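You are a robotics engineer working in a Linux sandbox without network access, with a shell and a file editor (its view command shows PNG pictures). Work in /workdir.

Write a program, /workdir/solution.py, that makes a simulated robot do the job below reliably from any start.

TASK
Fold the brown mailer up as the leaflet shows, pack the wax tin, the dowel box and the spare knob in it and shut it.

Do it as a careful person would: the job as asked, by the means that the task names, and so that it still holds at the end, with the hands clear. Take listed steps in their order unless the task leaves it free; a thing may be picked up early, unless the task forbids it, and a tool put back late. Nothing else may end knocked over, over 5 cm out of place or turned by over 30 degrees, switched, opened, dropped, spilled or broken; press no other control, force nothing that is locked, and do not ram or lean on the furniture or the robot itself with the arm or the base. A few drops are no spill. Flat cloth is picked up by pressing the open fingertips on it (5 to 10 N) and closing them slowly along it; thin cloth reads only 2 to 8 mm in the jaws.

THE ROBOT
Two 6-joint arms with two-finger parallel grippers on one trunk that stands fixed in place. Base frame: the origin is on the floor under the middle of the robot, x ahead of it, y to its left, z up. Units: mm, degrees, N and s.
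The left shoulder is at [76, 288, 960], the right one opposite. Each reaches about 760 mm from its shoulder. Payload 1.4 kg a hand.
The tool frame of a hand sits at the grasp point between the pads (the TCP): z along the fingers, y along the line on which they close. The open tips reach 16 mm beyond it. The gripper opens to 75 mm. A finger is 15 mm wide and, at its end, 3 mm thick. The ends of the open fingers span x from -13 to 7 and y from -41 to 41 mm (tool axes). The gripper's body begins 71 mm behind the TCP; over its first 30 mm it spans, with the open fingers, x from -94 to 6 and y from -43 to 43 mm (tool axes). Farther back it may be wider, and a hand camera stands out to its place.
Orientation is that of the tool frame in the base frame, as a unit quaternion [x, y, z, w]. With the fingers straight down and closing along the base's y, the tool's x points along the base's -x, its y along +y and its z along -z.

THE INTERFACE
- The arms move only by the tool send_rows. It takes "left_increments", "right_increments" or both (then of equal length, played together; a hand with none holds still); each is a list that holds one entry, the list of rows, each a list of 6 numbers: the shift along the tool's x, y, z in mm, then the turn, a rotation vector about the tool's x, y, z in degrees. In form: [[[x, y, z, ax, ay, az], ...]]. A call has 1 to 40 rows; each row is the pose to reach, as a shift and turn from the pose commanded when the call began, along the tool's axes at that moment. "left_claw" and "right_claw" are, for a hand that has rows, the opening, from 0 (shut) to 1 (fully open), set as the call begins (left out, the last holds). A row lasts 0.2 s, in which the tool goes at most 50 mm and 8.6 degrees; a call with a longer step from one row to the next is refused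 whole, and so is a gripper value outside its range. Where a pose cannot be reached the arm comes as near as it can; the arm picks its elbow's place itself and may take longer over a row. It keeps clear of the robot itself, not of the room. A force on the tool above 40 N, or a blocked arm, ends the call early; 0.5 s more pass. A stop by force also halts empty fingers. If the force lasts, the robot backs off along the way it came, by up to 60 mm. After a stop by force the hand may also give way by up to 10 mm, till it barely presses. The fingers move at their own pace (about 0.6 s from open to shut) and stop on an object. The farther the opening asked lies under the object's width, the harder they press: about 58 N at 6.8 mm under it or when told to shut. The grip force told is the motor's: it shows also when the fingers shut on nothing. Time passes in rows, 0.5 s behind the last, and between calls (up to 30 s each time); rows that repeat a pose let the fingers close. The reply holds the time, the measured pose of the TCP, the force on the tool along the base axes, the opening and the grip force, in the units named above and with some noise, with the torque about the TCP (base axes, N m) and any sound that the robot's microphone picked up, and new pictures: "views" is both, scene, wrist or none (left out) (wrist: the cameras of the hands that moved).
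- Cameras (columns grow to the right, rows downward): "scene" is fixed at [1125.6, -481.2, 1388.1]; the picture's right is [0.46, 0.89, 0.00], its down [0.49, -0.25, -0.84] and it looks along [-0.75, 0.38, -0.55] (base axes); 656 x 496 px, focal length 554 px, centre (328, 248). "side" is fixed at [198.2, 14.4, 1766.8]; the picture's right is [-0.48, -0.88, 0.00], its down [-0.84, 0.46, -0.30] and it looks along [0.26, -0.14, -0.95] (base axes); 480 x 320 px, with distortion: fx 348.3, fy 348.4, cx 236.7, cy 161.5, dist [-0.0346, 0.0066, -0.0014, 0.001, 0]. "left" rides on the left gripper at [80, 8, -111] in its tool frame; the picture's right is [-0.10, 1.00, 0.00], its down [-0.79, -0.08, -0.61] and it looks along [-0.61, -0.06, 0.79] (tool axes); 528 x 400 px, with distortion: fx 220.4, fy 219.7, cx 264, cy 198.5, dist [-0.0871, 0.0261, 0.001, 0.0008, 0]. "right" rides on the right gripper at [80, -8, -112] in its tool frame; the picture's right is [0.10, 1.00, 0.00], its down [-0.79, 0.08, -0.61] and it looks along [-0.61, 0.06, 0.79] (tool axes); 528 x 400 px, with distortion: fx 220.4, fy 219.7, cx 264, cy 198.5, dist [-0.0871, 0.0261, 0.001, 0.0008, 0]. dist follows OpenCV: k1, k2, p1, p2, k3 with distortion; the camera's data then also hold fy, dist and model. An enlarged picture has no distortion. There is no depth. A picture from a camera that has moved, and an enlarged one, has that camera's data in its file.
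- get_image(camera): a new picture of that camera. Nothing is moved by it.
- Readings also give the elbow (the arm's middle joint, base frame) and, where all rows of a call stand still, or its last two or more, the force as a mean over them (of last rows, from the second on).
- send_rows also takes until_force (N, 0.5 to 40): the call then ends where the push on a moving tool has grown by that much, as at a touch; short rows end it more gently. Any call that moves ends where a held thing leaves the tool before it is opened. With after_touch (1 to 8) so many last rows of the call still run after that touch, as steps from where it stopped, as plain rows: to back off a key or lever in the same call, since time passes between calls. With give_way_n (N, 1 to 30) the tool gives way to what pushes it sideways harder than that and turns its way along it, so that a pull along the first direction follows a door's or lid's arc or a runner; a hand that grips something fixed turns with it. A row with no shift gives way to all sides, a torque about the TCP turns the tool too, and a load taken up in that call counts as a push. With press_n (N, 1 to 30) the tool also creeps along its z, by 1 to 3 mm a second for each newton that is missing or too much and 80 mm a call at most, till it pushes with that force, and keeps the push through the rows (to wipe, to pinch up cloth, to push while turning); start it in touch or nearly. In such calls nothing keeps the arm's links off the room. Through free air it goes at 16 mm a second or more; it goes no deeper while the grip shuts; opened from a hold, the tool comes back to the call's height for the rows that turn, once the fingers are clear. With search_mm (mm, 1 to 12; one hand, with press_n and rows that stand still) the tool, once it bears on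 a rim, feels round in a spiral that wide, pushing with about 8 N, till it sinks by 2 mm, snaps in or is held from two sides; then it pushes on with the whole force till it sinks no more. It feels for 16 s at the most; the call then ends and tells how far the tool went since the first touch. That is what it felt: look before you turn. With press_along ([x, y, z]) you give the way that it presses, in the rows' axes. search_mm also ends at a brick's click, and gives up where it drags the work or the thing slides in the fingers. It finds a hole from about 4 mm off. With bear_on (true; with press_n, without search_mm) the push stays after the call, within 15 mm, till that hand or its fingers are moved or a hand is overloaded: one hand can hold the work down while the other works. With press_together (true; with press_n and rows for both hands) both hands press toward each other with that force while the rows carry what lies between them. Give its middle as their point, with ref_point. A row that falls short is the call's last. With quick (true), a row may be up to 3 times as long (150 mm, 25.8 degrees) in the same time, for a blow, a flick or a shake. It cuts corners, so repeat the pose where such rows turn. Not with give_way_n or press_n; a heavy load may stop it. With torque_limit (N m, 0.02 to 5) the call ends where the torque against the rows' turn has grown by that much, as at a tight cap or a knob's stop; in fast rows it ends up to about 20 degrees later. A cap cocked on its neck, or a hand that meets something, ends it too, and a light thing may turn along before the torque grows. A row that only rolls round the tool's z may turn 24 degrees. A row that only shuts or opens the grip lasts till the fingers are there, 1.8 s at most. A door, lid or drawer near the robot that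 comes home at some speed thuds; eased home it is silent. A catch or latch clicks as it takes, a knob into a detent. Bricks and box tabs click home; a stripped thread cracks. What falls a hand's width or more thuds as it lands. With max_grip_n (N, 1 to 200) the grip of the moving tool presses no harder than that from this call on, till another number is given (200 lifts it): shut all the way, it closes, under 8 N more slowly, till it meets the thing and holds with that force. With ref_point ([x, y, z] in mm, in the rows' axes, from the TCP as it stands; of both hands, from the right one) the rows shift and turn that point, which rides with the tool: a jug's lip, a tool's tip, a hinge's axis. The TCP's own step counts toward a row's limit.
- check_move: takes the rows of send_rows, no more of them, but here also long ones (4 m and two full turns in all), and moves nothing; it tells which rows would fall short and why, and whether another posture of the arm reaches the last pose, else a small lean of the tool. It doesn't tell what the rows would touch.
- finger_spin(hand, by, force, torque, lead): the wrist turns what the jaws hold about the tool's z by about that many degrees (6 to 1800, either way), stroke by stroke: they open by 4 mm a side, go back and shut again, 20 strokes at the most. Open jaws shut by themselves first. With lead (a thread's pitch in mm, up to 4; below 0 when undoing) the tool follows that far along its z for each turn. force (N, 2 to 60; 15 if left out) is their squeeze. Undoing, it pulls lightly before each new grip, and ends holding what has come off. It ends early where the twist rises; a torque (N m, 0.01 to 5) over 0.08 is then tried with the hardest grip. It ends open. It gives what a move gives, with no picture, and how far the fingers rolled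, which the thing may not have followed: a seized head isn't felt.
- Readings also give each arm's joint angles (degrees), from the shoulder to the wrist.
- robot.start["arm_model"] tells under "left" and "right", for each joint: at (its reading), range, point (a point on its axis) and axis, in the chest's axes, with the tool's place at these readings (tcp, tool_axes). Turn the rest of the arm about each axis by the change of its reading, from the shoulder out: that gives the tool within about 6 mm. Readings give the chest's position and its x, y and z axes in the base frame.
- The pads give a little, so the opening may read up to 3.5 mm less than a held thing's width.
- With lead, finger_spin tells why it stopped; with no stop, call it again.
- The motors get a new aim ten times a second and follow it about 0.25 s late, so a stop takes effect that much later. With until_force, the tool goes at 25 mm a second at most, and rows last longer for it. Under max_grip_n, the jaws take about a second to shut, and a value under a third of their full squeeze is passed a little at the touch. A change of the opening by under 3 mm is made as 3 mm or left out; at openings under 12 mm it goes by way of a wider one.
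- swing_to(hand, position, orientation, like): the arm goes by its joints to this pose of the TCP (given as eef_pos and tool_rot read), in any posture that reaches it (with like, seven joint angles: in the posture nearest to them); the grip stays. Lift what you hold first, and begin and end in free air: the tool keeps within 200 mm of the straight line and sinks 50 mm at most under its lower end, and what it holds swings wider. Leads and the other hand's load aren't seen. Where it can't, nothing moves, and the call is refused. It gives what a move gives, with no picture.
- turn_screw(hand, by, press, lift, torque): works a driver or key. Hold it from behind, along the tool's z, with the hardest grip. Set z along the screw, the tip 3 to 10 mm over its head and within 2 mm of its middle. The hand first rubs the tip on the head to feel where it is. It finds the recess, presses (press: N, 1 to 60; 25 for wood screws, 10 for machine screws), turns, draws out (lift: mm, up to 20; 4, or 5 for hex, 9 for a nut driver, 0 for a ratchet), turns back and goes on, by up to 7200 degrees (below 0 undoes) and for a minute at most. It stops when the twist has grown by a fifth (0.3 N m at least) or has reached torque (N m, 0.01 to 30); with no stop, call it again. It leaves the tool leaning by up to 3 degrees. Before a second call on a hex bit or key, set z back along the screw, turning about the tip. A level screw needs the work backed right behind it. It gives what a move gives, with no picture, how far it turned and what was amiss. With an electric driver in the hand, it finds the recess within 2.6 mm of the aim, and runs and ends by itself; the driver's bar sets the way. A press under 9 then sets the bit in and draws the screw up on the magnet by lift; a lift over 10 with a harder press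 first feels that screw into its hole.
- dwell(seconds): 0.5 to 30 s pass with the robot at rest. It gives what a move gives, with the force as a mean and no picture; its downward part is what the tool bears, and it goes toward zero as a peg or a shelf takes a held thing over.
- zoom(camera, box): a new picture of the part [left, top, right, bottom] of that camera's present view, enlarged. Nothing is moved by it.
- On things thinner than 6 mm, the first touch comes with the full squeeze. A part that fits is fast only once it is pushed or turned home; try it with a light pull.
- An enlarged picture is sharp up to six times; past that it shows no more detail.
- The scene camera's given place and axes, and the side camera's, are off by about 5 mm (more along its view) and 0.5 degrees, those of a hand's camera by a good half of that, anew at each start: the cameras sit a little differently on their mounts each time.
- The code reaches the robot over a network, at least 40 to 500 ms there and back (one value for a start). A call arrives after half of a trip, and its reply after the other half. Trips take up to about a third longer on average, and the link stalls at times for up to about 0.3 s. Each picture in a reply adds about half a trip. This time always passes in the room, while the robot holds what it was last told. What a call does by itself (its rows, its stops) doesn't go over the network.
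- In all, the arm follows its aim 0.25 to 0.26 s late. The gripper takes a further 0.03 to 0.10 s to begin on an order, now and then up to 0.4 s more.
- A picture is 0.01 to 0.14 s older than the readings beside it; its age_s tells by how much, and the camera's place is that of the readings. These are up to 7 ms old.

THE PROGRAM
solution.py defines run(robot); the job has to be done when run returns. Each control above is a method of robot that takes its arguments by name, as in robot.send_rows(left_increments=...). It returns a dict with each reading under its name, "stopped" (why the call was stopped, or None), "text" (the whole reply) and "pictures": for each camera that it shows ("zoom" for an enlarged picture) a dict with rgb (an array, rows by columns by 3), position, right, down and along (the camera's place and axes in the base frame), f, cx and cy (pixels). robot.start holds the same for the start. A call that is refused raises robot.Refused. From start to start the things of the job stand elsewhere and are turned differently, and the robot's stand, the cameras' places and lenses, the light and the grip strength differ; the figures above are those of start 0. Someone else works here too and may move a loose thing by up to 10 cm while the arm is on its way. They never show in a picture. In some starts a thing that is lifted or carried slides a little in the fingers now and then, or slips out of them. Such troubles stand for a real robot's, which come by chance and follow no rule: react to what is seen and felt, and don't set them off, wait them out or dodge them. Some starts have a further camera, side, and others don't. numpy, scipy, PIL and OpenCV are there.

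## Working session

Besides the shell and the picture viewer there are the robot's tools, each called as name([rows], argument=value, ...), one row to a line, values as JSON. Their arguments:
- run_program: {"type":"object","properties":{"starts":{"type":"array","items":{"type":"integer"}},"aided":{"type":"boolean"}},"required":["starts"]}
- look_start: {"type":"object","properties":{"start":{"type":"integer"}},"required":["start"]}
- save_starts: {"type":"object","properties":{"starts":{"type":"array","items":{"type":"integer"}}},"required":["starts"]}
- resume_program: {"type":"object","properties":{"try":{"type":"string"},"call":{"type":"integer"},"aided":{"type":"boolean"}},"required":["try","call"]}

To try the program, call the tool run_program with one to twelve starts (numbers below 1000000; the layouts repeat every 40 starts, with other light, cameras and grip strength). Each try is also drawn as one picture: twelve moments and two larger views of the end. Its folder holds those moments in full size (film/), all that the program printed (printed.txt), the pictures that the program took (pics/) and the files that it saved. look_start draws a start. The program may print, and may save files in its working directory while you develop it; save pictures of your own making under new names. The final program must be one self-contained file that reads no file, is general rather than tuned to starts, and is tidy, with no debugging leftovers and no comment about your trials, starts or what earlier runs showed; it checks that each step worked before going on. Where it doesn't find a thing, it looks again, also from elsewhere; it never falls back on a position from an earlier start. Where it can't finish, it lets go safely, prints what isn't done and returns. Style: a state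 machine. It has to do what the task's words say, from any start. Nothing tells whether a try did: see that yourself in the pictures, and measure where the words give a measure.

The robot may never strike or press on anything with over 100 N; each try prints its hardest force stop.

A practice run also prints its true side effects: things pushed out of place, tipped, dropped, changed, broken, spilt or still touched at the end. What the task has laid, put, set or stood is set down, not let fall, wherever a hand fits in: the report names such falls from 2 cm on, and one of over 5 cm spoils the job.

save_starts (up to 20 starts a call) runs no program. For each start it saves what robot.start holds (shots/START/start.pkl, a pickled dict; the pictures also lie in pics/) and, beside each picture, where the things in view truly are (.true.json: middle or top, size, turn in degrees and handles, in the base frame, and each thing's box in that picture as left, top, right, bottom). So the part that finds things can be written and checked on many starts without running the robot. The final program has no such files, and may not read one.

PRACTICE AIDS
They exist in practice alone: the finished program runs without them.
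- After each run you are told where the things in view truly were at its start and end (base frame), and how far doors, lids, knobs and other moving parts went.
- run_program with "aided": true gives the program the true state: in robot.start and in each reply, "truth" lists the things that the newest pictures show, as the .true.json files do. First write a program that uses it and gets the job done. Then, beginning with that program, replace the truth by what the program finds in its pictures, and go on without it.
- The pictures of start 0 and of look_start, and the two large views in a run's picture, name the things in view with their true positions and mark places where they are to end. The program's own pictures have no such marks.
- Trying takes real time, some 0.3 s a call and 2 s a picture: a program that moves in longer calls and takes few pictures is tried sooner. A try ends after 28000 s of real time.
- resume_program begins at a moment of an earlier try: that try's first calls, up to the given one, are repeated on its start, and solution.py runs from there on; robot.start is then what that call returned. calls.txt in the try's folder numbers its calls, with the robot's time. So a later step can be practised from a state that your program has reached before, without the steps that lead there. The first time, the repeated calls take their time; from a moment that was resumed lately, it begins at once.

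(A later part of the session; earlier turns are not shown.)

```bash
cd /workdir; wc src/*.py; cat src/10_rig.py
```

```text
   413   2326  18912 src/10_rig.py
    86    496   4266 src/20_sight.py
   307   2033  16354 src/22_mailer.py
   121    796   6056 src/24_things.py
   147    948   8012 src/26_eyes.py
   633   4262  30937 src/30_steps.py
   577   2878  26622 src/40_job.py
  2284  13739 111159 total
"""Folds a roll-end mailer from its flat blank, packs three things in it and shuts it.

Lengths are in mm, angles in degrees and forces in N. The mailer's own frame has its
origin under the middle of the base, y toward the lid and z up.
"""
import copy
import re
from collections import Counter, namedtuple
from contextlib import suppress
from functools import partial

import cv2
import numpy as np
from scipy.linalg import block_diag
from scipy.ndimage import minimum_filter
from scipy.spatial.distance import cdist
from scipy.spatial.transform import Rotation

X, Y, Z = np.eye(3)
RAD = np.pi / 180
LEFT, RIGHT = HANDS = ('left', 'right')
OTHER = {LEFT: RIGHT, RIGHT: LEFT}
OUTWARD = {LEFT: 1, RIGHT: -1}
TABLE = 740.  # the height of the table's top


class Trouble(Exception):
    """A step did not come out as it should."""


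# ------------------------------------------------------------------ geometry

def vec(*parts):
    return np.array(parts, float)


def unit(v):
    return np.asarray(v, float) / np.linalg.norm(v)


def sin(degrees):
    return np.sin(degrees * RAD)


def cos(degrees):
    return np.cos(degrees * RAD)


def wrap(degrees):
    return (degrees + 180) % 360 - 180


def skew(v):
    return np.array([[0, -v[2], v[1]], [v[2], 0, -v[0]], [-v[1], v[0], 0]], float)


def spin(rotation_vector):
    """The matrix of a rotation vector given in degrees."""
    return cv2.Rodrigues(np.asarray(rotation_vector, float) * RAD)[0]


def turn_of(matrix):
    return Rotation.from_matrix(matrix).as_rotvec(degrees=True)


def upright(camera):
    """The hand with its fingers down and its camera toward that bearing."""
    return spin(camera * Z) @ np.diag([1., -1, -1])


def blend(a, b, share):
    return a[0] + (b[0] - a[0]) * share, a[1] @ spin(turn_of(a[1].T @ b[1]) * share)


class Place:
    """A frame that lies on the table."""

    def __init__(self, x, y, yaw):
        self.origin, self.yaw, self.axes = vec(x, y, TABLE), yaw, spin(yaw * Z)

    def at(self, x, y, z=0.):
        return self.origin + self.axes @ vec(x, y, z)

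    def along(self, x, y, z=0.):
        return self.axes @ vec(x, y, z)

    def local(self, points):
        return (points - self.origin) @ self.axes

    def hand(self, lean_x, lean_y, camera):
        """A hand that leans toward x, then toward y, with its camera toward that bearing."""
        return self.axes @ spin(-lean_y * X) @ spin(lean_x * Y) @ upright(camera)


# ------------------------------------------------------------------ the arms

TIP = vec(0, 0, 16)
OPEN = 75.
JOINTS = [0, 1, 3, 4, 5, 6]
STIFFNESS = vec(450, 400, 400, 11, 11, 11)  # N m per radian
BEAM = vec(-200, -435, 800), vec(165, 435, 860)  # the corners of the beam that bears the arms
COLUMN = 80  # the radius of the column under it
SHOULDER = 60  # the radius of a ball that holds a shoulder
FINGER_BALLS = np.array([(0, 2, 9, 8), (-12, 4, -14, 15), (-30, 6, -38, 21)])  # x, y, z and radius
HAND_BALLS = np.array([(-20, 20, -76, 32), (-20, -20, -76, 32), (-68, 20, -76, 32), (-68, -20, -76, 32),
                       (-44, 0, -125, 32), (-44, 0, -170, 34), (35, 0, -122, 12), (88, 0, -119, 24)])

# Where a point of the hand is to be, and the force that the hand is to meet there.
Aim = namedtuple('Aim', 'at axes force point', defaults=(np.zeros(3), TIP))


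class Arm:
    """One arm's kinematics, and how far the real arm lies from what its motors read."""

    def __init__(self, model, chest):
        self.home = vec(*model['at'])[JOINTS] * RAD
        self.limits = np.array(model['range'])[JOINTS] * RAD
        self.limits[2, 0] = 30 * RAD  # a straighter elbow spoils the reading of force
        self.pivots = np.array(model['point'])[JOINTS] + chest
        self.shafts = np.array([unit(model['axis'][k]) for k in JOINTS])
        self.skews = [skew(shaft) for shaft in self.shafts]
        self.tcp = vec(*model['tcp']) + chest
        self.tool = Rotation.from_matrix(np.array(model['tool_axes']).T).as_matrix()
        self.errors = np.zeros(24)  # joint zeros, arm mount, sag by joint, camera mount; six of each

    def forward(self, q):
        axes, shift = np.eye(3), np.zeros(3)
        pivots, shafts = np.zeros((2, 6, 3))
        for k, (angle, cross) in enumerate(zip(q - self.home, self.skews)):
            pivots[k], shafts[k] = axes @ self.pivots[k] + shift, axes @ self.shafts[k]
            axes = axes + axes @ (np.sin(angle) * cross + (1 - np.cos(angle)) * cross @ cross)
            shift = pivots[k] - axes @ self.pivots[k]
        tcp = axes @ self.tcp + shift
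        return tcp, axes @ self.tool, np.vstack([np.cross(shafts, tcp - pivots).T, shafts.T]), pivots

    def inverse(self, tcp, axes, q=None):
        """The joint angles for a pose, or the nearest to it, and whether they reach it."""
        if q is None:
            wrist = tcp + axes @ vec(-44, 0, -166) - self.pivots[0]
            bearing = np.arctan2(wrist[1], wrist[0]) / RAD
            roll = wrap(np.arctan2(axes[1, 0], axes[0, 0]) / RAD - bearing - 180)
            q = vec(bearing * self.shafts[0, 2], 30, 90, 55, 90, roll * self.shafts[5, 2]) * RAD
        for _ in range(40):
            now, now_axes, jacobian, _ = self.forward(q)
            miss = np.r_[tcp - now, 200 * RAD * turn_of(axes @ now_axes.T)]
            if np.abs(miss).max() < .02:
                return q, True
            jacobian[3:] *= 200
            change = np.linalg.solve(jacobian.T @ jacobian + 4 * np.eye(6), jacobian.T @ miss)
            q = q + change * min(1, .5 / np.abs(change).max())
        return q, False

    def margin(self, q):
        """The degrees that are left to the nearest limit of a joint."""
        return min((q - self.limits[:, 0]).min(), (self.limits[:, 1] - q).min()) / RAD

    def balls(self, q, width):
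        """The middles and radii of balls that hold the fingers, the hand, the wrist and the forearm."""
        (tcp, axes), (_, _, jacobian, pivots) = self.true_pose(q), self.forward(q)
        finger = FINGER_BALLS + (0, width / 2, 0, 0)
        hand = np.r_[finger, finger * (1, -1, 1, 1), HAND_BALLS]
        motor = tcp + axes @ vec(-44, 0, -166) + 72 * jacobian[3:, 4]
        forearm = np.linspace(pivots[3], pivots[2], 5)
        return np.r_[tcp + hand[:, :3] @ axes.T, [motor], forearm], np.r_[hand[:, 3], [40] * 6]

    def sensitivity(self, q):
        """How the TCP shifts and turns with each of the arm's own errors."""
        tcp, axes, jacobian, pivots = self.forward(q)
        joints = np.vstack([jacobian[:3] * RAD, jacobian[3:]])
        mount = np.eye(6)
        mount[:3, 3:] = -skew(tcp - self.pivots[0]) * RAD
        weight = tcp + axes @ vec(-30, 0, -110)
        load = (jacobian[3:].T * np.cross(weight - pivots, -Z)).sum(1) / 100
        return np.hstack([joints, mount, joints * load])

    def error(self, q):
        error = self.sensitivity(q) @ self.errors[:18]
        return error[:3], spin(error[3:])

    def posture(self, tcp, axes, q=None):
        """What the motors read when the hand truly has this pose, and their margin."""
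        shift, twist = self.error(self.inverse(tcp, axes, q)[0])
        q, reached = self.inverse(tcp - shift, twist.T @ axes, q)
        return q, self.margin(q) if reached else -99.

    def true_pose(self, q):
        (tcp, axes, _, _), (shift, twist) = self.forward(q), self.error(q)
        return tcp + shift, twist @ axes

    def command(self, tcp, axes, force, moment, q):
        """The pose to ask for, so that the hand truly comes to this one against that load."""
        q, margin = self.posture(tcp, axes, q)
        if margin < 0:
            raise Trouble(f'a hand cannot reach {tcp.round()}')
        give = self.forward(q)[2].T @ np.r_[force, moment] / 1000 / STIFFNESS
        return *self.forward(q - give)[:2], q


class Rig:
    """The robot, moved and read in true poses."""

    def __init__(self, robot):
        self.robot, self.reading = robot, robot.start
        chest = vec(*robot.start['chest position'])
        self.arms = {hand: Arm(robot.start['arm_model'][hand], chest) for hand in HANDS}
        self.sent, self.goal = {}, {}
        self.adrift = set()  # the hands whose commanded pose is only known roughly
        self.loads = {}  # the width of the thing that a hand carries
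        self.obstacles = np.zeros((0, 3))  # points of what stands on the table
        self.clicks = 0  # how many have been heard
        self.busy = HANDS  # the hands that moved last
        for hand in HANDS:
            self.settle(hand)

    def call(self, control, **arguments):
        reply = getattr(self.robot, control)(**arguments)
        if 'left_eef_pos' in reply:
            self.reading = reply
        self.clicks += ''.join(re.findall('heard:.*', reply['text'])).count('click')
        return reply

    def joints(self, hand):
        return vec(*self.reading[hand + '_joint angles'])[JOINTS] * RAD

    def width(self, hand):
        return self.reading[hand + '_gripper_width']

    def holds(self, hand):
        return hand in self.loads and self.width(hand) > self.loads[hand] - 8

    def read_pose(self, hand, reading=None):
        reading = reading or self.reading
        return vec(*reading[hand + '_eef_pos']), Rotation.from_quat(reading[hand + '_tool_rot']).as_matrix()

    def pose(self, hand):
        tcp, axes = self.read_pose(hand)
        shift, twist = self.arms[hand].error(self.joints(hand))
        return tcp + shift, twist @ axes

    def here(self, hand, point=TIP):
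        tcp, axes = self.pose(hand)
        return Aim(tcp + axes @ point, axes, point=point)

    def settle(self, hand):
        """Takes the measured pose as the commanded one, as the robot does after a stop."""
        self.sent[hand], self.goal[hand] = self.read_pose(hand), self.here(hand)
        self.adrift.add(hand)

    def postures(self, hand, aims, q=None):
        """The joint angles for each of these aims, and the least margin to a joint's limit."""
        postures, least = [], 180
        for aim in aims:
            q, margin = self.arms[hand].posture(aim.at - aim.axes @ aim.point, aim.axes, q)
            postures.append(q)
            least = min(least, margin)
        return postures, least

    def reaches(self, hand, aims):
        return self.postures(hand, aims)[1]

    def room(self, hand, q, width, obstacles):
        """For each of the arm's balls, how far it is from the beam, from its shoulder and from these points."""
        middles, radii = self.arms[hand].balls(q, width)
        room = np.minimum(np.linalg.norm(middles - np.clip(middles, *BEAM), axis=1),
                          np.linalg.norm(middles - self.arms[hand].pivots[1], axis=1) - SHOULDER)
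        if len(obstacles):
            room = np.minimum(room, cdist(middles, obstacles).min(1))
        return room - radii

    def line(self, hand, start, end):
        """Aims on the way that the joints take most simply, straightened where the arm can follow."""
        (first,), _ = self.postures(hand, [start])
        (last,), _ = self.postures(hand, [end])
        count = 2 + int(max(np.linalg.norm(end.at - start.at) / 40, np.abs(last - first).max() / RAD / 12))
        shares = np.linspace(0, 1, count)[1:-1]
        poses = [self.arms[hand].true_pose(first + (last - first) * share) for share in shares]
        curved = [Aim(tcp + axes @ end.point, axes, point=end.point) for tcp, axes in poses]
        straight = [aim._replace(at=start.at + (end.at - start.at) * share) for aim, share in zip(curved, shares)]
        return (straight if self.reaches(hand, straight) > 3 else curved) + [end]

    def route(self, hand, end, width, company=True):
        """The shortest of a few ways to the aim that keeps clear of things, or else the clearest."""
        start, other = self.here(hand, end.point), OTHER[hand]
        width = max(self.width(hand), width or 0)
        middles, radii = self.arms[other].balls(self.joints(other), self.width(other))

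        def room(aims):
            postures, margin = self.postures(hand, aims, self.joints(hand) if aims[0] is start else None)
            least = np.inf if margin > 1 else -1000
            for q in postures:
                own, sizes = self.arms[hand].balls(q, width)
                apart = (cdist(own, middles) - radii - sizes[:, None]).min() if company else np.inf
                least = min(least, self.room(hand, q, width, self.obstacles).min(), apart,
                            (own[:, 2] - sizes).min() - TABLE)
            return least

        def gates(aim):
            shifts = -80 * aim.axes[:, 2], 130 * Z, vec(0, 140 * OUTWARD[hand], 50)
            return [[]] + [[aim._replace(at=aim.at + by)] for by in shifts]

        enough, best = min(22, room([start]), room([end])) - 2, (-np.inf, None)
        choices = [[start, *first, *second, end] for first in gates(start) for second in gates(end)]
        for stops in sorted(choices, key=lambda stops: sum(
                40 + np.linalg.norm(a.at - b.at) for a, b in zip(stops, stops[1:]))):
            way = [aim for a, b in zip(stops, stops[1:]) for aim in self.line(hand, a, b)]
            best = max(best, (room([start] + way), way), key=lambda pair: pair[0])
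            if best[0] > enough:
                break
        return best[1]

    def swing(self, hand, aim, width=None, hold=0):
        """Goes to the aim through free air."""
        self.go(hand, *self.route(hand, aim, width), width=width, step=45, turn=8.2, hold=hold)

    def swing_apart(self, aims):
        """Takes the hands, opened, to aims on their own sides."""
        ways = {hand: self.route(hand, aim, None, len(aims) == 1) for hand, aim in aims.items()}
        self.move(ways, step=45, turn=8.2)
        self.move({hand: [aim] for hand, aim in aims.items()}, dict.fromkeys(aims, OPEN), hold=1, max_grip_n=200)
        for hand in self.adrift & set(aims):
            tcp, axes = self.sent[hand]
            self.call('swing_to', hand=hand, position=tcp.tolist(), like=list(self.reading[hand + '_joint angles']),
                      orientation=Rotation.from_matrix(axes).as_quat().tolist())
            self.adrift.discard(hand)

    def move(self, ways, widths={}, step=30, turn=6, hold=0, **options):
        """Leads each hand through its aims, both in step, and sets the jaws as it begins."""
        legs = max(map(len, ways.values()))
        ways = {hand: [self.goal[hand]] + way + way[-1:] * (legs - len(way)) for hand, way in ways.items()}
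        q = {hand: self.joints(hand) for hand in ways}
        rows = []
        for leg in range(legs):
            ends, count = {}, 1
            for hand, way in ways.items():
                a, b = way[leg:leg + 2]
                start = a.at + a.axes @ (b.point - a.point)
                ends[hand] = (start, a.axes), (b.at, b.axes)
                count = max(count, np.linalg.norm(b.at - start) / step, np.linalg.norm(b.force - a.force) / 7,
                            np.linalg.norm(turn_of(a.axes.T @ b.axes)) / turn)
            for share in np.linspace(0, 1, int(np.ceil(count)) + 1)[1:]:
                rows.append({})
                for hand, way in ways.items():
                    a, b = way[leg:leg + 2]
                    at, axes = blend(*ends[hand], share)
                    force, lever = a.force + (b.force - a.force) * share, axes @ b.point
                    *rows[-1][hand], q[hand] = self.arms[hand].command(
                        at - lever, axes, force, np.cross(lever, force), q[hand])
        self.goal.update({hand: way[-1] for hand, way in ways.items()})
        options.update({hand + '_claw': float(np.clip(width / OPEN, 0, 1)) for hand, width in widths.items()})
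        self.play(rows + rows[-1:] * hold, options)

    def subdivide(self, rows):
        """The rows with as many more between them as the limit on a step asks for."""
        fine = [self.sent]
        for row in rows:
            last = fine[-1]
            count = max(max(np.linalg.norm(pose[0] - last[hand][0]) / 48,
                            np.linalg.norm(turn_of(last[hand][1].T @ pose[1])) / 8.3) for hand, pose in row.items())
            fine += [{hand: blend(last[hand], pose, share) for hand, pose in row.items()}
                     for share in np.linspace(0, 1, int(count) + 2)[1:]]
        return fine[1:]

    def play(self, rows, options):
        """Sends the rows. Card that slides out of loose jaws is no reason to give up."""
        hands = self.busy = list(rows[0])
        while rows:
            rows = self.subdivide(rows)
            part, rows = rows[:40], rows[40:]
            for hand in hands:
                tcp, axes = self.sent[hand]
                options[hand + '_increments'] = [[np.r_[(row[hand][0] - tcp) @ axes,
                                                        turn_of(axes.T @ row[hand][1])].tolist() for row in part]]
            reply = self.call('send_rows', **options)
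            self.sent.update(part[-1])
            slid = re.search(r'row (\d+).*left the tool', reply['stopped'] or '')
            if slid and not self.loads:
                self.sent.update({hand: self.read_pose(hand) for hand in HANDS})
                self.adrift.update(HANDS)
                rows = part[max(0, int(slid[1]) - 1):] + rows
            elif reply['stopped'] or re.search('out of reach|passed its limit', reply['text']):
                if slid:
                    self.loads.clear()
                for hand in HANDS:
                    self.settle(hand)
                raise Trouble(f'a move was stopped ({reply["stopped"] or "out of reach"})')

    def go(self, hand, *aims, width=None, **options):
        self.move({hand: list(aims) or [self.goal[hand]]}, {} if width is None else {hand: width}, **options)

    def go_on(self, hand, aims):
        """Follows the aims from that on which is nearest to the hand."""
        self.go(hand, *aims[np.argmin(cdist([self.here(hand).at], [aim.at for aim in aims])):])

    def insist(self, hand, way):
        """Adds to the push along that way what the hand lacks to get to its aim, and tells how much that is."""
        aim = self.goal[hand]
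        levers = self.arms[hand].forward(self.joints(hand))[2].T @ np.r_[way, np.cross(aim.axes @ aim.point, way)]
        lag = (aim.at - self.here(hand, aim.point).at) @ way
        more = np.clip(1000 * lag / (levers ** 2 / STIFFNESS).sum(), -4, 4)
        self.go(hand, aim._replace(force=aim.force - more * way), hold=1)
        return more

    def grip(self, hand, width, force=200, hold=3):
        self.go(hand, width=width, hold=hold, max_grip_n=force)

    def dwell(self, seconds):
        self.call('dwell', seconds=seconds)

    def shift(self, hand, by, **options):
        self.go(hand, self.goal[hand]._replace(at=self.goal[hand].at + by, force=np.zeros(3)), **options)

    def park(self, hand):
        self.swing(hand, Aim(vec(260, 470 * OUTWARD[hand], 930), upright(180)))
```

```bash
cd /workdir; cat src/20_sight.py src/22_mailer.py
```

```text
# ------------------------------------------------------------------ pictures

CARD_TINT = .17  # by how much the card is browner than the table
GREY_TINT = -.12  # what is less brown than this is neither card nor table


def grid(*ranges):
    """All combinations of the values in these ranges, one in each row."""
    return np.stack(np.meshgrid(*ranges, indexing='ij'), -1).reshape(-1, len(ranges))


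def around(middle, reach, step):
    count = int(np.ceil(reach / step))
    return middle + step * np.arange(-count, count + 1)


def ramp(values, zero, one):
    return np.clip((values - zero) / (one - zero), 0, 1)


def sample(image, pixels, outside=0.):
    """The image's values at these pixels."""
    flat = pixels.reshape(-1, 2).astype(np.float32)
    rows = np.concatenate([flat, np.zeros((-len(flat) % 1024, 2), np.float32)]).reshape(-1, 1024, 2)
    values = cv2.remap(image, rows, None, cv2.INTER_LINEAR, borderValue=outside)
    return values.ravel()[:len(flat)].reshape(pixels.shape[:-1])


class Sight:
    """An undistorted picture, whose colours are told as logarithms against the table's."""

    def __init__(self, camera, picture, table_tint=None):
        self.camera, self.position = camera, vec(*picture['position'])
        self.axes = Rotation.from_matrix(np.array([picture[axis] for axis in ('right', 'down', 'along')]).T).as_matrix()
        self.lens = np.array([[picture['f'], 0, picture['cx'] - .5],
                              [0, picture.get('fy', picture['f']), picture['cy'] - .5], [0, 0, 1]])
        rgb = cv2.undistort(np.ascontiguousarray(picture['rgb']), self.lens, vec(*picture.get('dist', [0] * 5)))
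        red, green, blue = cv2.split(np.log(cv2.GaussianBlur(rgb.astype(np.float32), (0, 0), .8) + 4))
        light, red, yellow = (red + green + blue) / 3, red - green, green - blue
        tint = 1.5 * red + .5 * yellow
        self.table_tint = self.commonest_tint(tint, light) if table_tint is None else table_tint
        table = (abs(tint - self.table_tint) < .04) & (light > 3.8)
        self.light, self.red, self.yellow = (
            image - (float(np.median(image[table])) if table.any() else 0.) for image in (light, red, yellow))
        self.tint = tint - float(self.table_tint)
        self.card = np.where(self.tint > GREY_TINT, 2 * ramp(self.tint, .04, .13) - 1, np.float32(0))

    def commonest_tint(self, tint, light):
        """The table's tint: that which, a little browner than grey, covers most of the table along with the card's."""
        pixels = self.project(grid(np.arange(320, 660, 6), np.arange(-500, 500, 6), [TABLE]))
        tints = sample(tint, pixels)[sample(light, pixels) > 3.8]
        grey = np.percentile(cv2.blur(tint, (9, 9)), 10)
        levels = grey + np.arange(.15, .31, .005)[:, None]
        count = lambda level: np.exp(-((tints - level) / .025) ** 2).sum(1)
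        return levels[np.argmax(count(levels) + .7 * count(levels + CARD_TINT)), 0]

    def nudge(self, by):
        self.position, self.axes = self.position + by[:3], spin(by[3:]) @ self.axes

    def project(self, points):
        rays = (points - self.position) @ (self.axes @ self.lens.T)
        return rays[..., :2] / np.maximum(rays[..., 2:], 1e-3)

    def rays(self, pixels):
        """The lines of sight through these pixels, each 1 mm deep."""
        return np.c_[pixels, np.ones(len(pixels))] @ (self.axes @ np.linalg.inv(self.lens)).T


def sweep(evidence, xs, ys, yaws):
    """The best of these places for a thing, and its score there.

    Each piece of evidence is a sight, an image of it, points of the thing and their weights.
    """
    shifts, best = grid(xs, ys, [TABLE]).astype(np.float32), (-np.inf, None)
    for yaw in yaws:
        turn, scores = spin(yaw * Z), np.zeros(len(shifts))
        for sight, image, points, weights in evidence:
            matrix = sight.axes @ sight.lens.T
            rays = (((shifts - sight.position) @ matrix).astype(np.float32)[:, None]
                    + (points @ turn.T @ matrix).astype(np.float32))
            scores += sample(image, rays[..., :2] / np.maximum(rays[..., 2:], 1e-3)) @ weights
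        if scores.max() > best[0]:
            best = scores.max(), Place(*shifts[np.argmax(scores), :2], yaw)
    return best[1], best[0]


# ------------------------------------------------------------------ seeing the mailer

FRONT, BACK, LID, TUCK = 'front wall', 'back wall', 'lid', 'tuck flap'
FRONT_EAR, BACK_EAR, WING, OUTER, TOP, INNER = 'front ear', 'back ear', 'wing', 'outer wall', 'wall top', 'inner wall'
Panel = namedtuple('Panel', 'parent pivot axis outline')


def cut_panels():
    """The blank's panels, each with its crease. Those that come in pairs are named with their side."""
    def both_sides(half):
        return [(x, y) for x, y in half] + [(-x, y) for x, y in half[::-1]]

    corner = [(61.3 + 22 * cos(angle), 247.2 + 22 * sin(angle)) for angle in range(0, 91, 18)]
    notch = [(11 * cos(angle), 11 * sin(angle) - 109.3) for angle in (0, 45, 80)]
    ear = [(93.4, 57.7), (143, 57.7), (145.5, 60.5), (145.5, 92), (120, 106), (93.4, 108.5)]
    wing = [(87.4, 216), (133.4, 200), (133.4, 165), (130, 152), (122, 139), (112, 125.5), (100, 115.5), (87.4, 111)]
    panels = {'base': Panel(None, None, None, both_sides([(95.7, -56), (95.7, 56)])),
              FRONT: Panel('base', -56 * Y, -X, both_sides([(93.4, -56), (93.4, -109.3)] + notch)),
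              BACK: Panel('base', 56 * Y, X, both_sides([(93.4, 56), (93.4, 110.1)])),
              LID: Panel(BACK, 110.1 * Y, X, both_sides([(87.4, 110.1), (87.4, 219.6)])),
              TUCK: Panel(LID, 219.6 * Y, X, both_sides([(83.3, 219.6)] + corner))}
    for side in (1, -1):
        for name, parent, outline in (
                (FRONT_EAR, FRONT, [(x, -y) for x, y in ear]), (BACK_EAR, BACK, ear), (WING, LID, wing),
                (OUTER, 'base', [(95.7, -56), (149.8, -56), (149.8, 56), (95.7, 56)]),
                (TOP, (OUTER, side), [(149.8, -54), (154.6, -54), (154.6, 54), (149.8, 54)]),
                (INNER, (TOP, side), [(154.6, -53.5), (207.7, -51), (207.7, 51), (154.6, 53.5)])):
            panels[name, side] = Panel(parent, side * outline[0][0] * X, -side * Y, [(side * x, y) for x, y in outline])
    return panels


class Blank:
    """The flat blank as the cameras need it: a map of its panels and points along their edges."""

    CORNER = vec(-215, -115)

    def __init__(self, spacing=7):
        self.panels = cut_panels()
        self.index = {name: k for k, name in enumerate(self.panels)}
        self.moves = np.eye(len(self.panels))  # which panel goes along with which crease
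        self.map = np.full((780, 860), -1, np.int16)
        edges = []
        for k, panel in enumerate(self.panels.values()):
            if panel.parent:
                self.moves[k] += self.moves[self.index[panel.parent]]
            outline = np.array(panel.outline, np.float32)
            cv2.fillPoly(self.map, [np.rint((outline - self.CORNER) * 2).astype(np.int32)], k)
            turning = np.sign(cv2.contourArea(outline, oriented=True))
            for start, end in zip(outline, np.roll(outline, -1, 0)):
                count, (dx, dy) = round(np.linalg.norm(end - start) / spacing), turning * unit(end - start)
                edges += [(k, *(start + (end - start) * (n + .5) / count), 0, dy, -dx, 0) for n in range(count)]
        edges = np.array(edges)
        self.owners, self.points, self.outward = edges[:, 0].astype(int), edges[:, 1:4], edges[:, 4:]

    def panel_at(self, points):
        cells = np.clip((points[..., :2] - self.CORNER) * 2 + .5, 0, (859, 779)).astype(int)
        return self.map[cells[..., 1], cells[..., 0]]


BLANK = Blank()
Edges = namedtuple('Edges', 'owners points pixels across scale bare')
SLACK = vec(1, 1, 1, .15, .15, .15)  # how far off a calibrated camera may be


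class Mailer:
    """What is known of the mailer: x, y and yaw of its base, then the angle of each crease."""

    def __init__(self):
        self.state = np.zeros(2 + len(BLANK.panels))

    def __getitem__(self, crease):
        return self.state[2 + BLANK.index[crease]]

    def __setitem__(self, crease, angle):
        self.state[2 + BLANK.index[crease]] = angle

    @property
    def box(self):
        return Place(*self.state[:3])

    @box.setter
    def box(self, place):
        self.state[:3] = *place.origin[:2], wrap(place.yaw)

    def frames(self):
        """The axes and the origin of the blank's frame, as each panel has carried it along."""
        axes, origins = [self.box.axes], [self.box.at(0, 0, .8)]
        for panel, angle in zip(list(BLANK.panels.values())[1:], self.state[3:]):
            parent, turn = BLANK.index[panel.parent], spin(panel.axis * angle)
            axes.append(axes[parent] @ turn)
            origins.append(origins[parent] + axes[parent] @ (panel.pivot - turn @ panel.pivot))
        return np.array(axes), np.array(origins)

    def points(self):
        """Points along the panels' edges and on their faces."""
        axes, origins = self.frames()
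        points, owners = np.r_[BLANK.points, BLANK.points - 25 * BLANK.outward], np.tile(BLANK.owners, 2)
        keep = np.r_[np.ones(len(BLANK.owners), bool), (BLANK.panel_at(points) == owners)[len(BLANK.owners):]]
        return (origins[owners] + np.einsum('nij,nj->ni', axes[owners], points))[keep]

    @staticmethod
    def cast(frames, eye, rays):
        """The panel that each ray meets first, or -1, and at what depth."""
        axes, origins = frames
        start, local = np.einsum('kij,ki->kj', axes, eye - origins)[:, None], rays @ axes
        depth = -start[..., 2] / (local[..., 2] + 1e-12)
        met = BLANK.panel_at(start + local * depth[..., None]) == np.arange(len(axes))[:, None]
        depth = np.where(met & (depth > 0), depth, np.inf)
        return np.where(np.isfinite(depth.min(0)), depth.argmin(0), -1), depth.min(0)

    def shadow(self, sight, spacing=20):
        """Points spread over the mailer as it looks from the sight's side, with weight 1, and around it, with -1."""
        way = unit(self.box.origin - sight.position)
        right = unit(np.cross(way, X))
        span = around(0, 320, spacing)
        eye = self.box.origin - 1e4 * way
        rays = self.box.origin + grid(span, span) @ np.array([right, np.cross(way, right)]) - eye
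        panel, depth = self.cast(self.frames(), eye, rays)
        depth = np.where(panel >= 0, depth, minimum_filter(depth.reshape(len(span), -1), 3).ravel())
        near = np.isfinite(depth)
        return eye + rays[near] * depth[near, None], np.where(panel[near] >= 0, 1., -1.)

    def edges(self, sight, frames):
        """The points on the panels' edges that the sight should show. Bare ones have no card behind them."""
        owners = BLANK.owners
        axes = frames[0][owners]
        points = frames[1][owners] + np.einsum('nij,nj->ni', axes, BLANK.points)
        outward, normal = np.einsum('nij,nj->ni', axes, BLANK.outward), axes[:, :, 2]
        pixels, toward = sight.project(points), points - sight.position
        along = sight.project(points + np.cross(normal, outward)) - pixels
        across = along[:, ::-1] * (1, -1) / (np.linalg.norm(along, axis=1, keepdims=True) + 1e-9)
        across *= np.sign(((sight.project(points + outward) - pixels) * across).sum(1, keepdims=True))
        depth = toward @ sight.axes[:, 2]
        facing = abs((toward * normal).sum(1)) / np.linalg.norm(toward, axis=1)
        seen = np.flatnonzero((depth > 40) & (facing > .15) & (pixels > 3).all(1)
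                              & (pixels < np.array(sight.tint.shape[::-1]) - 4).all(1))
        owners, points, normal, pixels, across, depth = (
            values[seen] for values in (owners, points, normal, pixels, across, depth))
        scale = sight.lens[0, 0] / depth
        probe = across * np.maximum(2, 2 * scale)[:, None]
        panel, met = self.cast(frames, sight.position, sight.rays(np.r_[pixels - probe / 2, pixels + probe]))
        (inner, outer), (inner_depth, _) = np.split(panel, 2), np.split(met, 2)
        stands_out = (outer < 0) | (abs((frames[0][outer, :, 2] * normal).sum(1)) < cos(20))
        seen = ((inner == owners) | (inner_depth > depth - 1)) & stands_out
        rim = .8 * normal * np.sign(((sight.project(points + normal) - pixels) * across).sum(1, keepdims=True))
        points = points + rim * (outer < 0)[:, None]
        return Edges(owners[seen], points[seen], sight.project(points[seen]), across[seen], scale[seen], outer[seen] < 0)


def trace(sight, edges, reach):
    """For each edge point: how far off across it the picture has its edge, how clearly, and whether it is hidden."""
    reach = int(max(2, reach * np.median(edges.scale)))
    width = max(3, reach // 3)
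    steps = np.arange(-reach - width - 1, reach + width + 2)
    along = edges.across[:, None, ::-1] * (1, -1) * max(1.5, width / 2)
    line = edges.pixels[:, None] + edges.across[:, None] * steps[:, None]
    tint, light = (sample(image, np.array([line - along, line, line + along]), -2.).mean(0)
                   for image in (sight.tint, sight.light))

    def sides(profile):
        windows = np.lib.stride_tricks.sliding_window_view(profile, width, 1).mean(2)
        return windows[:, :-width - 1], windows[:, width + 1:]

    (tint_in, tint_out), (light_in, light_out) = sides(tint), sides(light)
    robot = ((tint_out < GREY_TINT) & (light_out < -.35)) | (light_out < -1.5)
    contrast = np.where(edges.bare[:, None], (tint_in - tint_out) / CARD_TINT,
                        abs(light_in - light_out) / .2 * (tint_out > CARD_TINT / 2))
    contrast = contrast * ((tint_in > CARD_TINT / 2) & ~robot)
    inner, peak, outer = contrast[:, :-2], contrast[:, 1:-1], contrast[:, 2:]
    steps = np.arange(-reach, reach + 1)
    clarity = np.minimum(peak, 1) * ((peak >= inner) & (peak >= outer)) * np.exp(-.5 * (steps / reach) ** 2)
    best = np.arange(len(clarity)), clarity.argmax(1)
    fraction = .5 * (inner - outer)[best] / np.minimum((inner - 2 * peak + outer)[best], -1e-6)
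    hidden = (tint_in[:, 1] < GREY_TINT) | robot[:, -2]
    return steps[best[1]] + np.clip(fraction, -.5, .5), clarity[best], hidden


def agreement(mailer, sights, reach=2.5):
    """Edge by edge, how well the sights bear the mailer out (about -1 to 1), and the panel that it belongs to."""
    frames, votes, owners = mailer.frames(), [np.zeros(0)], [np.zeros(0, int)]
    for sight in sights:
        edges = mailer.edges(sight, frames)
        if len(edges.owners):
            _, clarity, hidden = trace(sight, edges, reach)
            clear = ramp(clarity, .15, .55)
            votes.append(np.where(edges.bare, 2 * clear - 1, clear - .3)[~hidden])
            owners.append(edges.owners[~hidden])
    return np.concatenate(votes), np.concatenate(owners)


def cover(mailer, sights):
    """The area of card that the mailer covers in the sights, less that of table, in square mm."""
    axes, origins = mailer.frames()
    corners = [origins[k] + np.array(panel.outline) @ axes[k, :, :2].T for k, panel in enumerate(BLANK.panels.values())]
    area = 0
    for sight in sights:
        mask = np.zeros(sight.card.shape, np.uint8)
        for outline in corners:
            cv2.fillPoly(mask, [np.clip(sight.project(outline) * 8, -2e4, 2e4).astype(np.int32)], 1, shift=3)
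        scale = sight.lens[0, 0] / np.linalg.norm(origins[0] - sight.position)
        area += cv2.mean(sight.card, mask)[0] * cv2.countNonZero(mask) / scale ** 2
    return area


def misfit(mailer, sight, reach):
    """The offsets of the edges in pixels, their weights, and how they go with the mailer's state and the camera's."""
    axes, origins = frames = mailer.frames()
    edges = mailer.edges(sight, frames)
    if not len(edges.owners):
        return np.zeros(0), np.zeros(0), np.zeros((0, len(mailer.state) + 6))
    offsets, clarity, _ = trace(sight, edges, reach)
    pull = np.stack([((sight.project(edges.points + axis) - edges.pixels) * edges.across).sum(1)
                     for axis in (X, Y, Z)], 1)
    turning = lambda pivot: np.cross(edges.points - pivot, pull) * RAD
    slopes = [pull[:, 0], pull[:, 1], turning(origins[0]) @ Z]
    for k, panel in list(enumerate(BLANK.panels.values()))[1:]:
        slopes.append(turning(origins[k] + axes[k] @ panel.pivot) @ axes[k] @ panel.axis * BLANK.moves[edges.owners, k])
    spread = np.maximum(.5, max(.5, reach / 3) * edges.scale)
    weights = ramp(clarity, .2, .7) * np.where(edges.bare, 1, .5)
    return offsets / spread, weights, np.c_[np.array(slopes).T, -pull, -turning(sight.position)] / spread[:, None]


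def fit(mailer, sights, spread, slack, reaches):
    """Draws the mailer, and the cameras as far as their slack lets them, to the edges in the sights.

    Spread is the doubt in each part of the mailer's state. Returns the information on all that was fitted.
    """
    size = len(mailer.state)
    prior = 1 / np.r_[spread, np.tile(slack, len(sights))] ** 2
    moved = np.zeros(len(prior))
    for reach in reaches:
        parts = [misfit(mailer, sight, reach) for sight in sights]
        offsets, weights, slopes = (np.concatenate(values) for values in zip(*parts))
        slopes = np.c_[slopes[:, :size], block_diag(*[part[2][:, size:] for part in parts])]
        step = np.zeros(len(prior))
        for tolerance in (4, 3, 2, 1.5, 1.5, 1.5):
            trust = weights / (1 + ((offsets - slopes @ step) / tolerance) ** 2) ** 2 / 5
            information = slopes.T @ (slopes * trust[:, None])
            step = np.linalg.solve(information + np.diag(prior), slopes.T @ (trust * offsets) - prior * moved)
        moved += step
        mailer.state += step[:size]
        for sight, by in zip(sights, step[size:].reshape(-1, 6)):
            sight.nudge(by)
    return information


def find_roughly(mailer, sights, reach, turn):
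    """Puts the mailer where, within that reach and turn, it covers the card best."""
    evidence = []
    for sight in sights:
        points, weights = mailer.shadow(sight)
        evidence.append((sight, sight.card, mailer.box.local(points), weights))
    while max(reach, 3 * turn) > 8:
        step, (x, y, yaw) = min(14, max(reach, 3 * turn) / 5), mailer.state[:3]
        mailer.box, _ = sweep(evidence, around(x, reach, step), around(y, reach, step), around(yaw, turn, step / 2))
        reach, turn = step, step / 2


def aim_roughly(mailer, sight, turn):
    """Turns the sight, by so much at most about each axis, so that the mailer covers the card best."""
    points, weights = mailer.shadow(sight, 14)
    turns = grid(*[around(0, turn, 1.5)] * 3)
    turned = sight.position + (points - sight.position) @ Rotation.from_rotvec(turns, degrees=True).as_matrix()
    sight.nudge(np.r_[0, 0, 0, turns[np.argmax(sample(sight.card, sight.project(turned)) @ weights)]])


def find_crease(mailer, sights, crease, low, high):
    """Sets the crease to the angle between low and high that the sights bear out best."""
    length = 160 if crease in (BACK, LID) else 50
    angles = np.linspace(low, high, 2 + int((high - low) * RAD * length / 4.5))
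    scores = []
    for mailer[crease] in angles:
        scores.append(agreement(mailer, sights, 3)[0].sum() + cover(mailer, sights) / 50)
    mailer[crease] = angles[np.argmax(scores)]


def find_anywhere(mailer, sights, slack):
    """Searches the table for the mailer, whose creases are known. Its outline looks alike from several sides."""
    found = []
    for yaw in range(0, 360, 60):
        trial, views = copy.deepcopy(mailer), [copy.copy(sight) for sight in sights]
        trial.box = Place(420, 0, yaw)
        find_roughly(trial, views, 280, 30)
        fit(trial, views, doubt(30, .1), slack, (16, 10, 6, 4))
        found.append((agreement(trial, views)[0].sum(), trial.box))
    mailer.box = max(found, key=lambda pair: pair[0])[1]


def doubt(place, creases):
    return np.r_[place, place, place / 3, np.full(len(BLANK.panels) - 1, creases)]


def track(mailer, sights, reach, creases):
    """Finds the mailer within that reach of where it is thought to be, and these creases within their ranges.

    Returns how well the sights then agree with it.
    """
    for reach in (reach, 15) if creases else (reach,):
        find_roughly(mailer, sights, reach, reach / 3)
        fit(mailer, sights, doubt(15, 1), SLACK, (8, 5, 3))
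        for crease, span in creases.items():
            find_crease(mailer, sights, crease, *span)
    fit(mailer, sights, doubt(10, 4), SLACK, (5, 3, 2, 2))
    votes, _ = agreement(mailer, sights)
    return votes.sum() / (len(votes) + 20)
```

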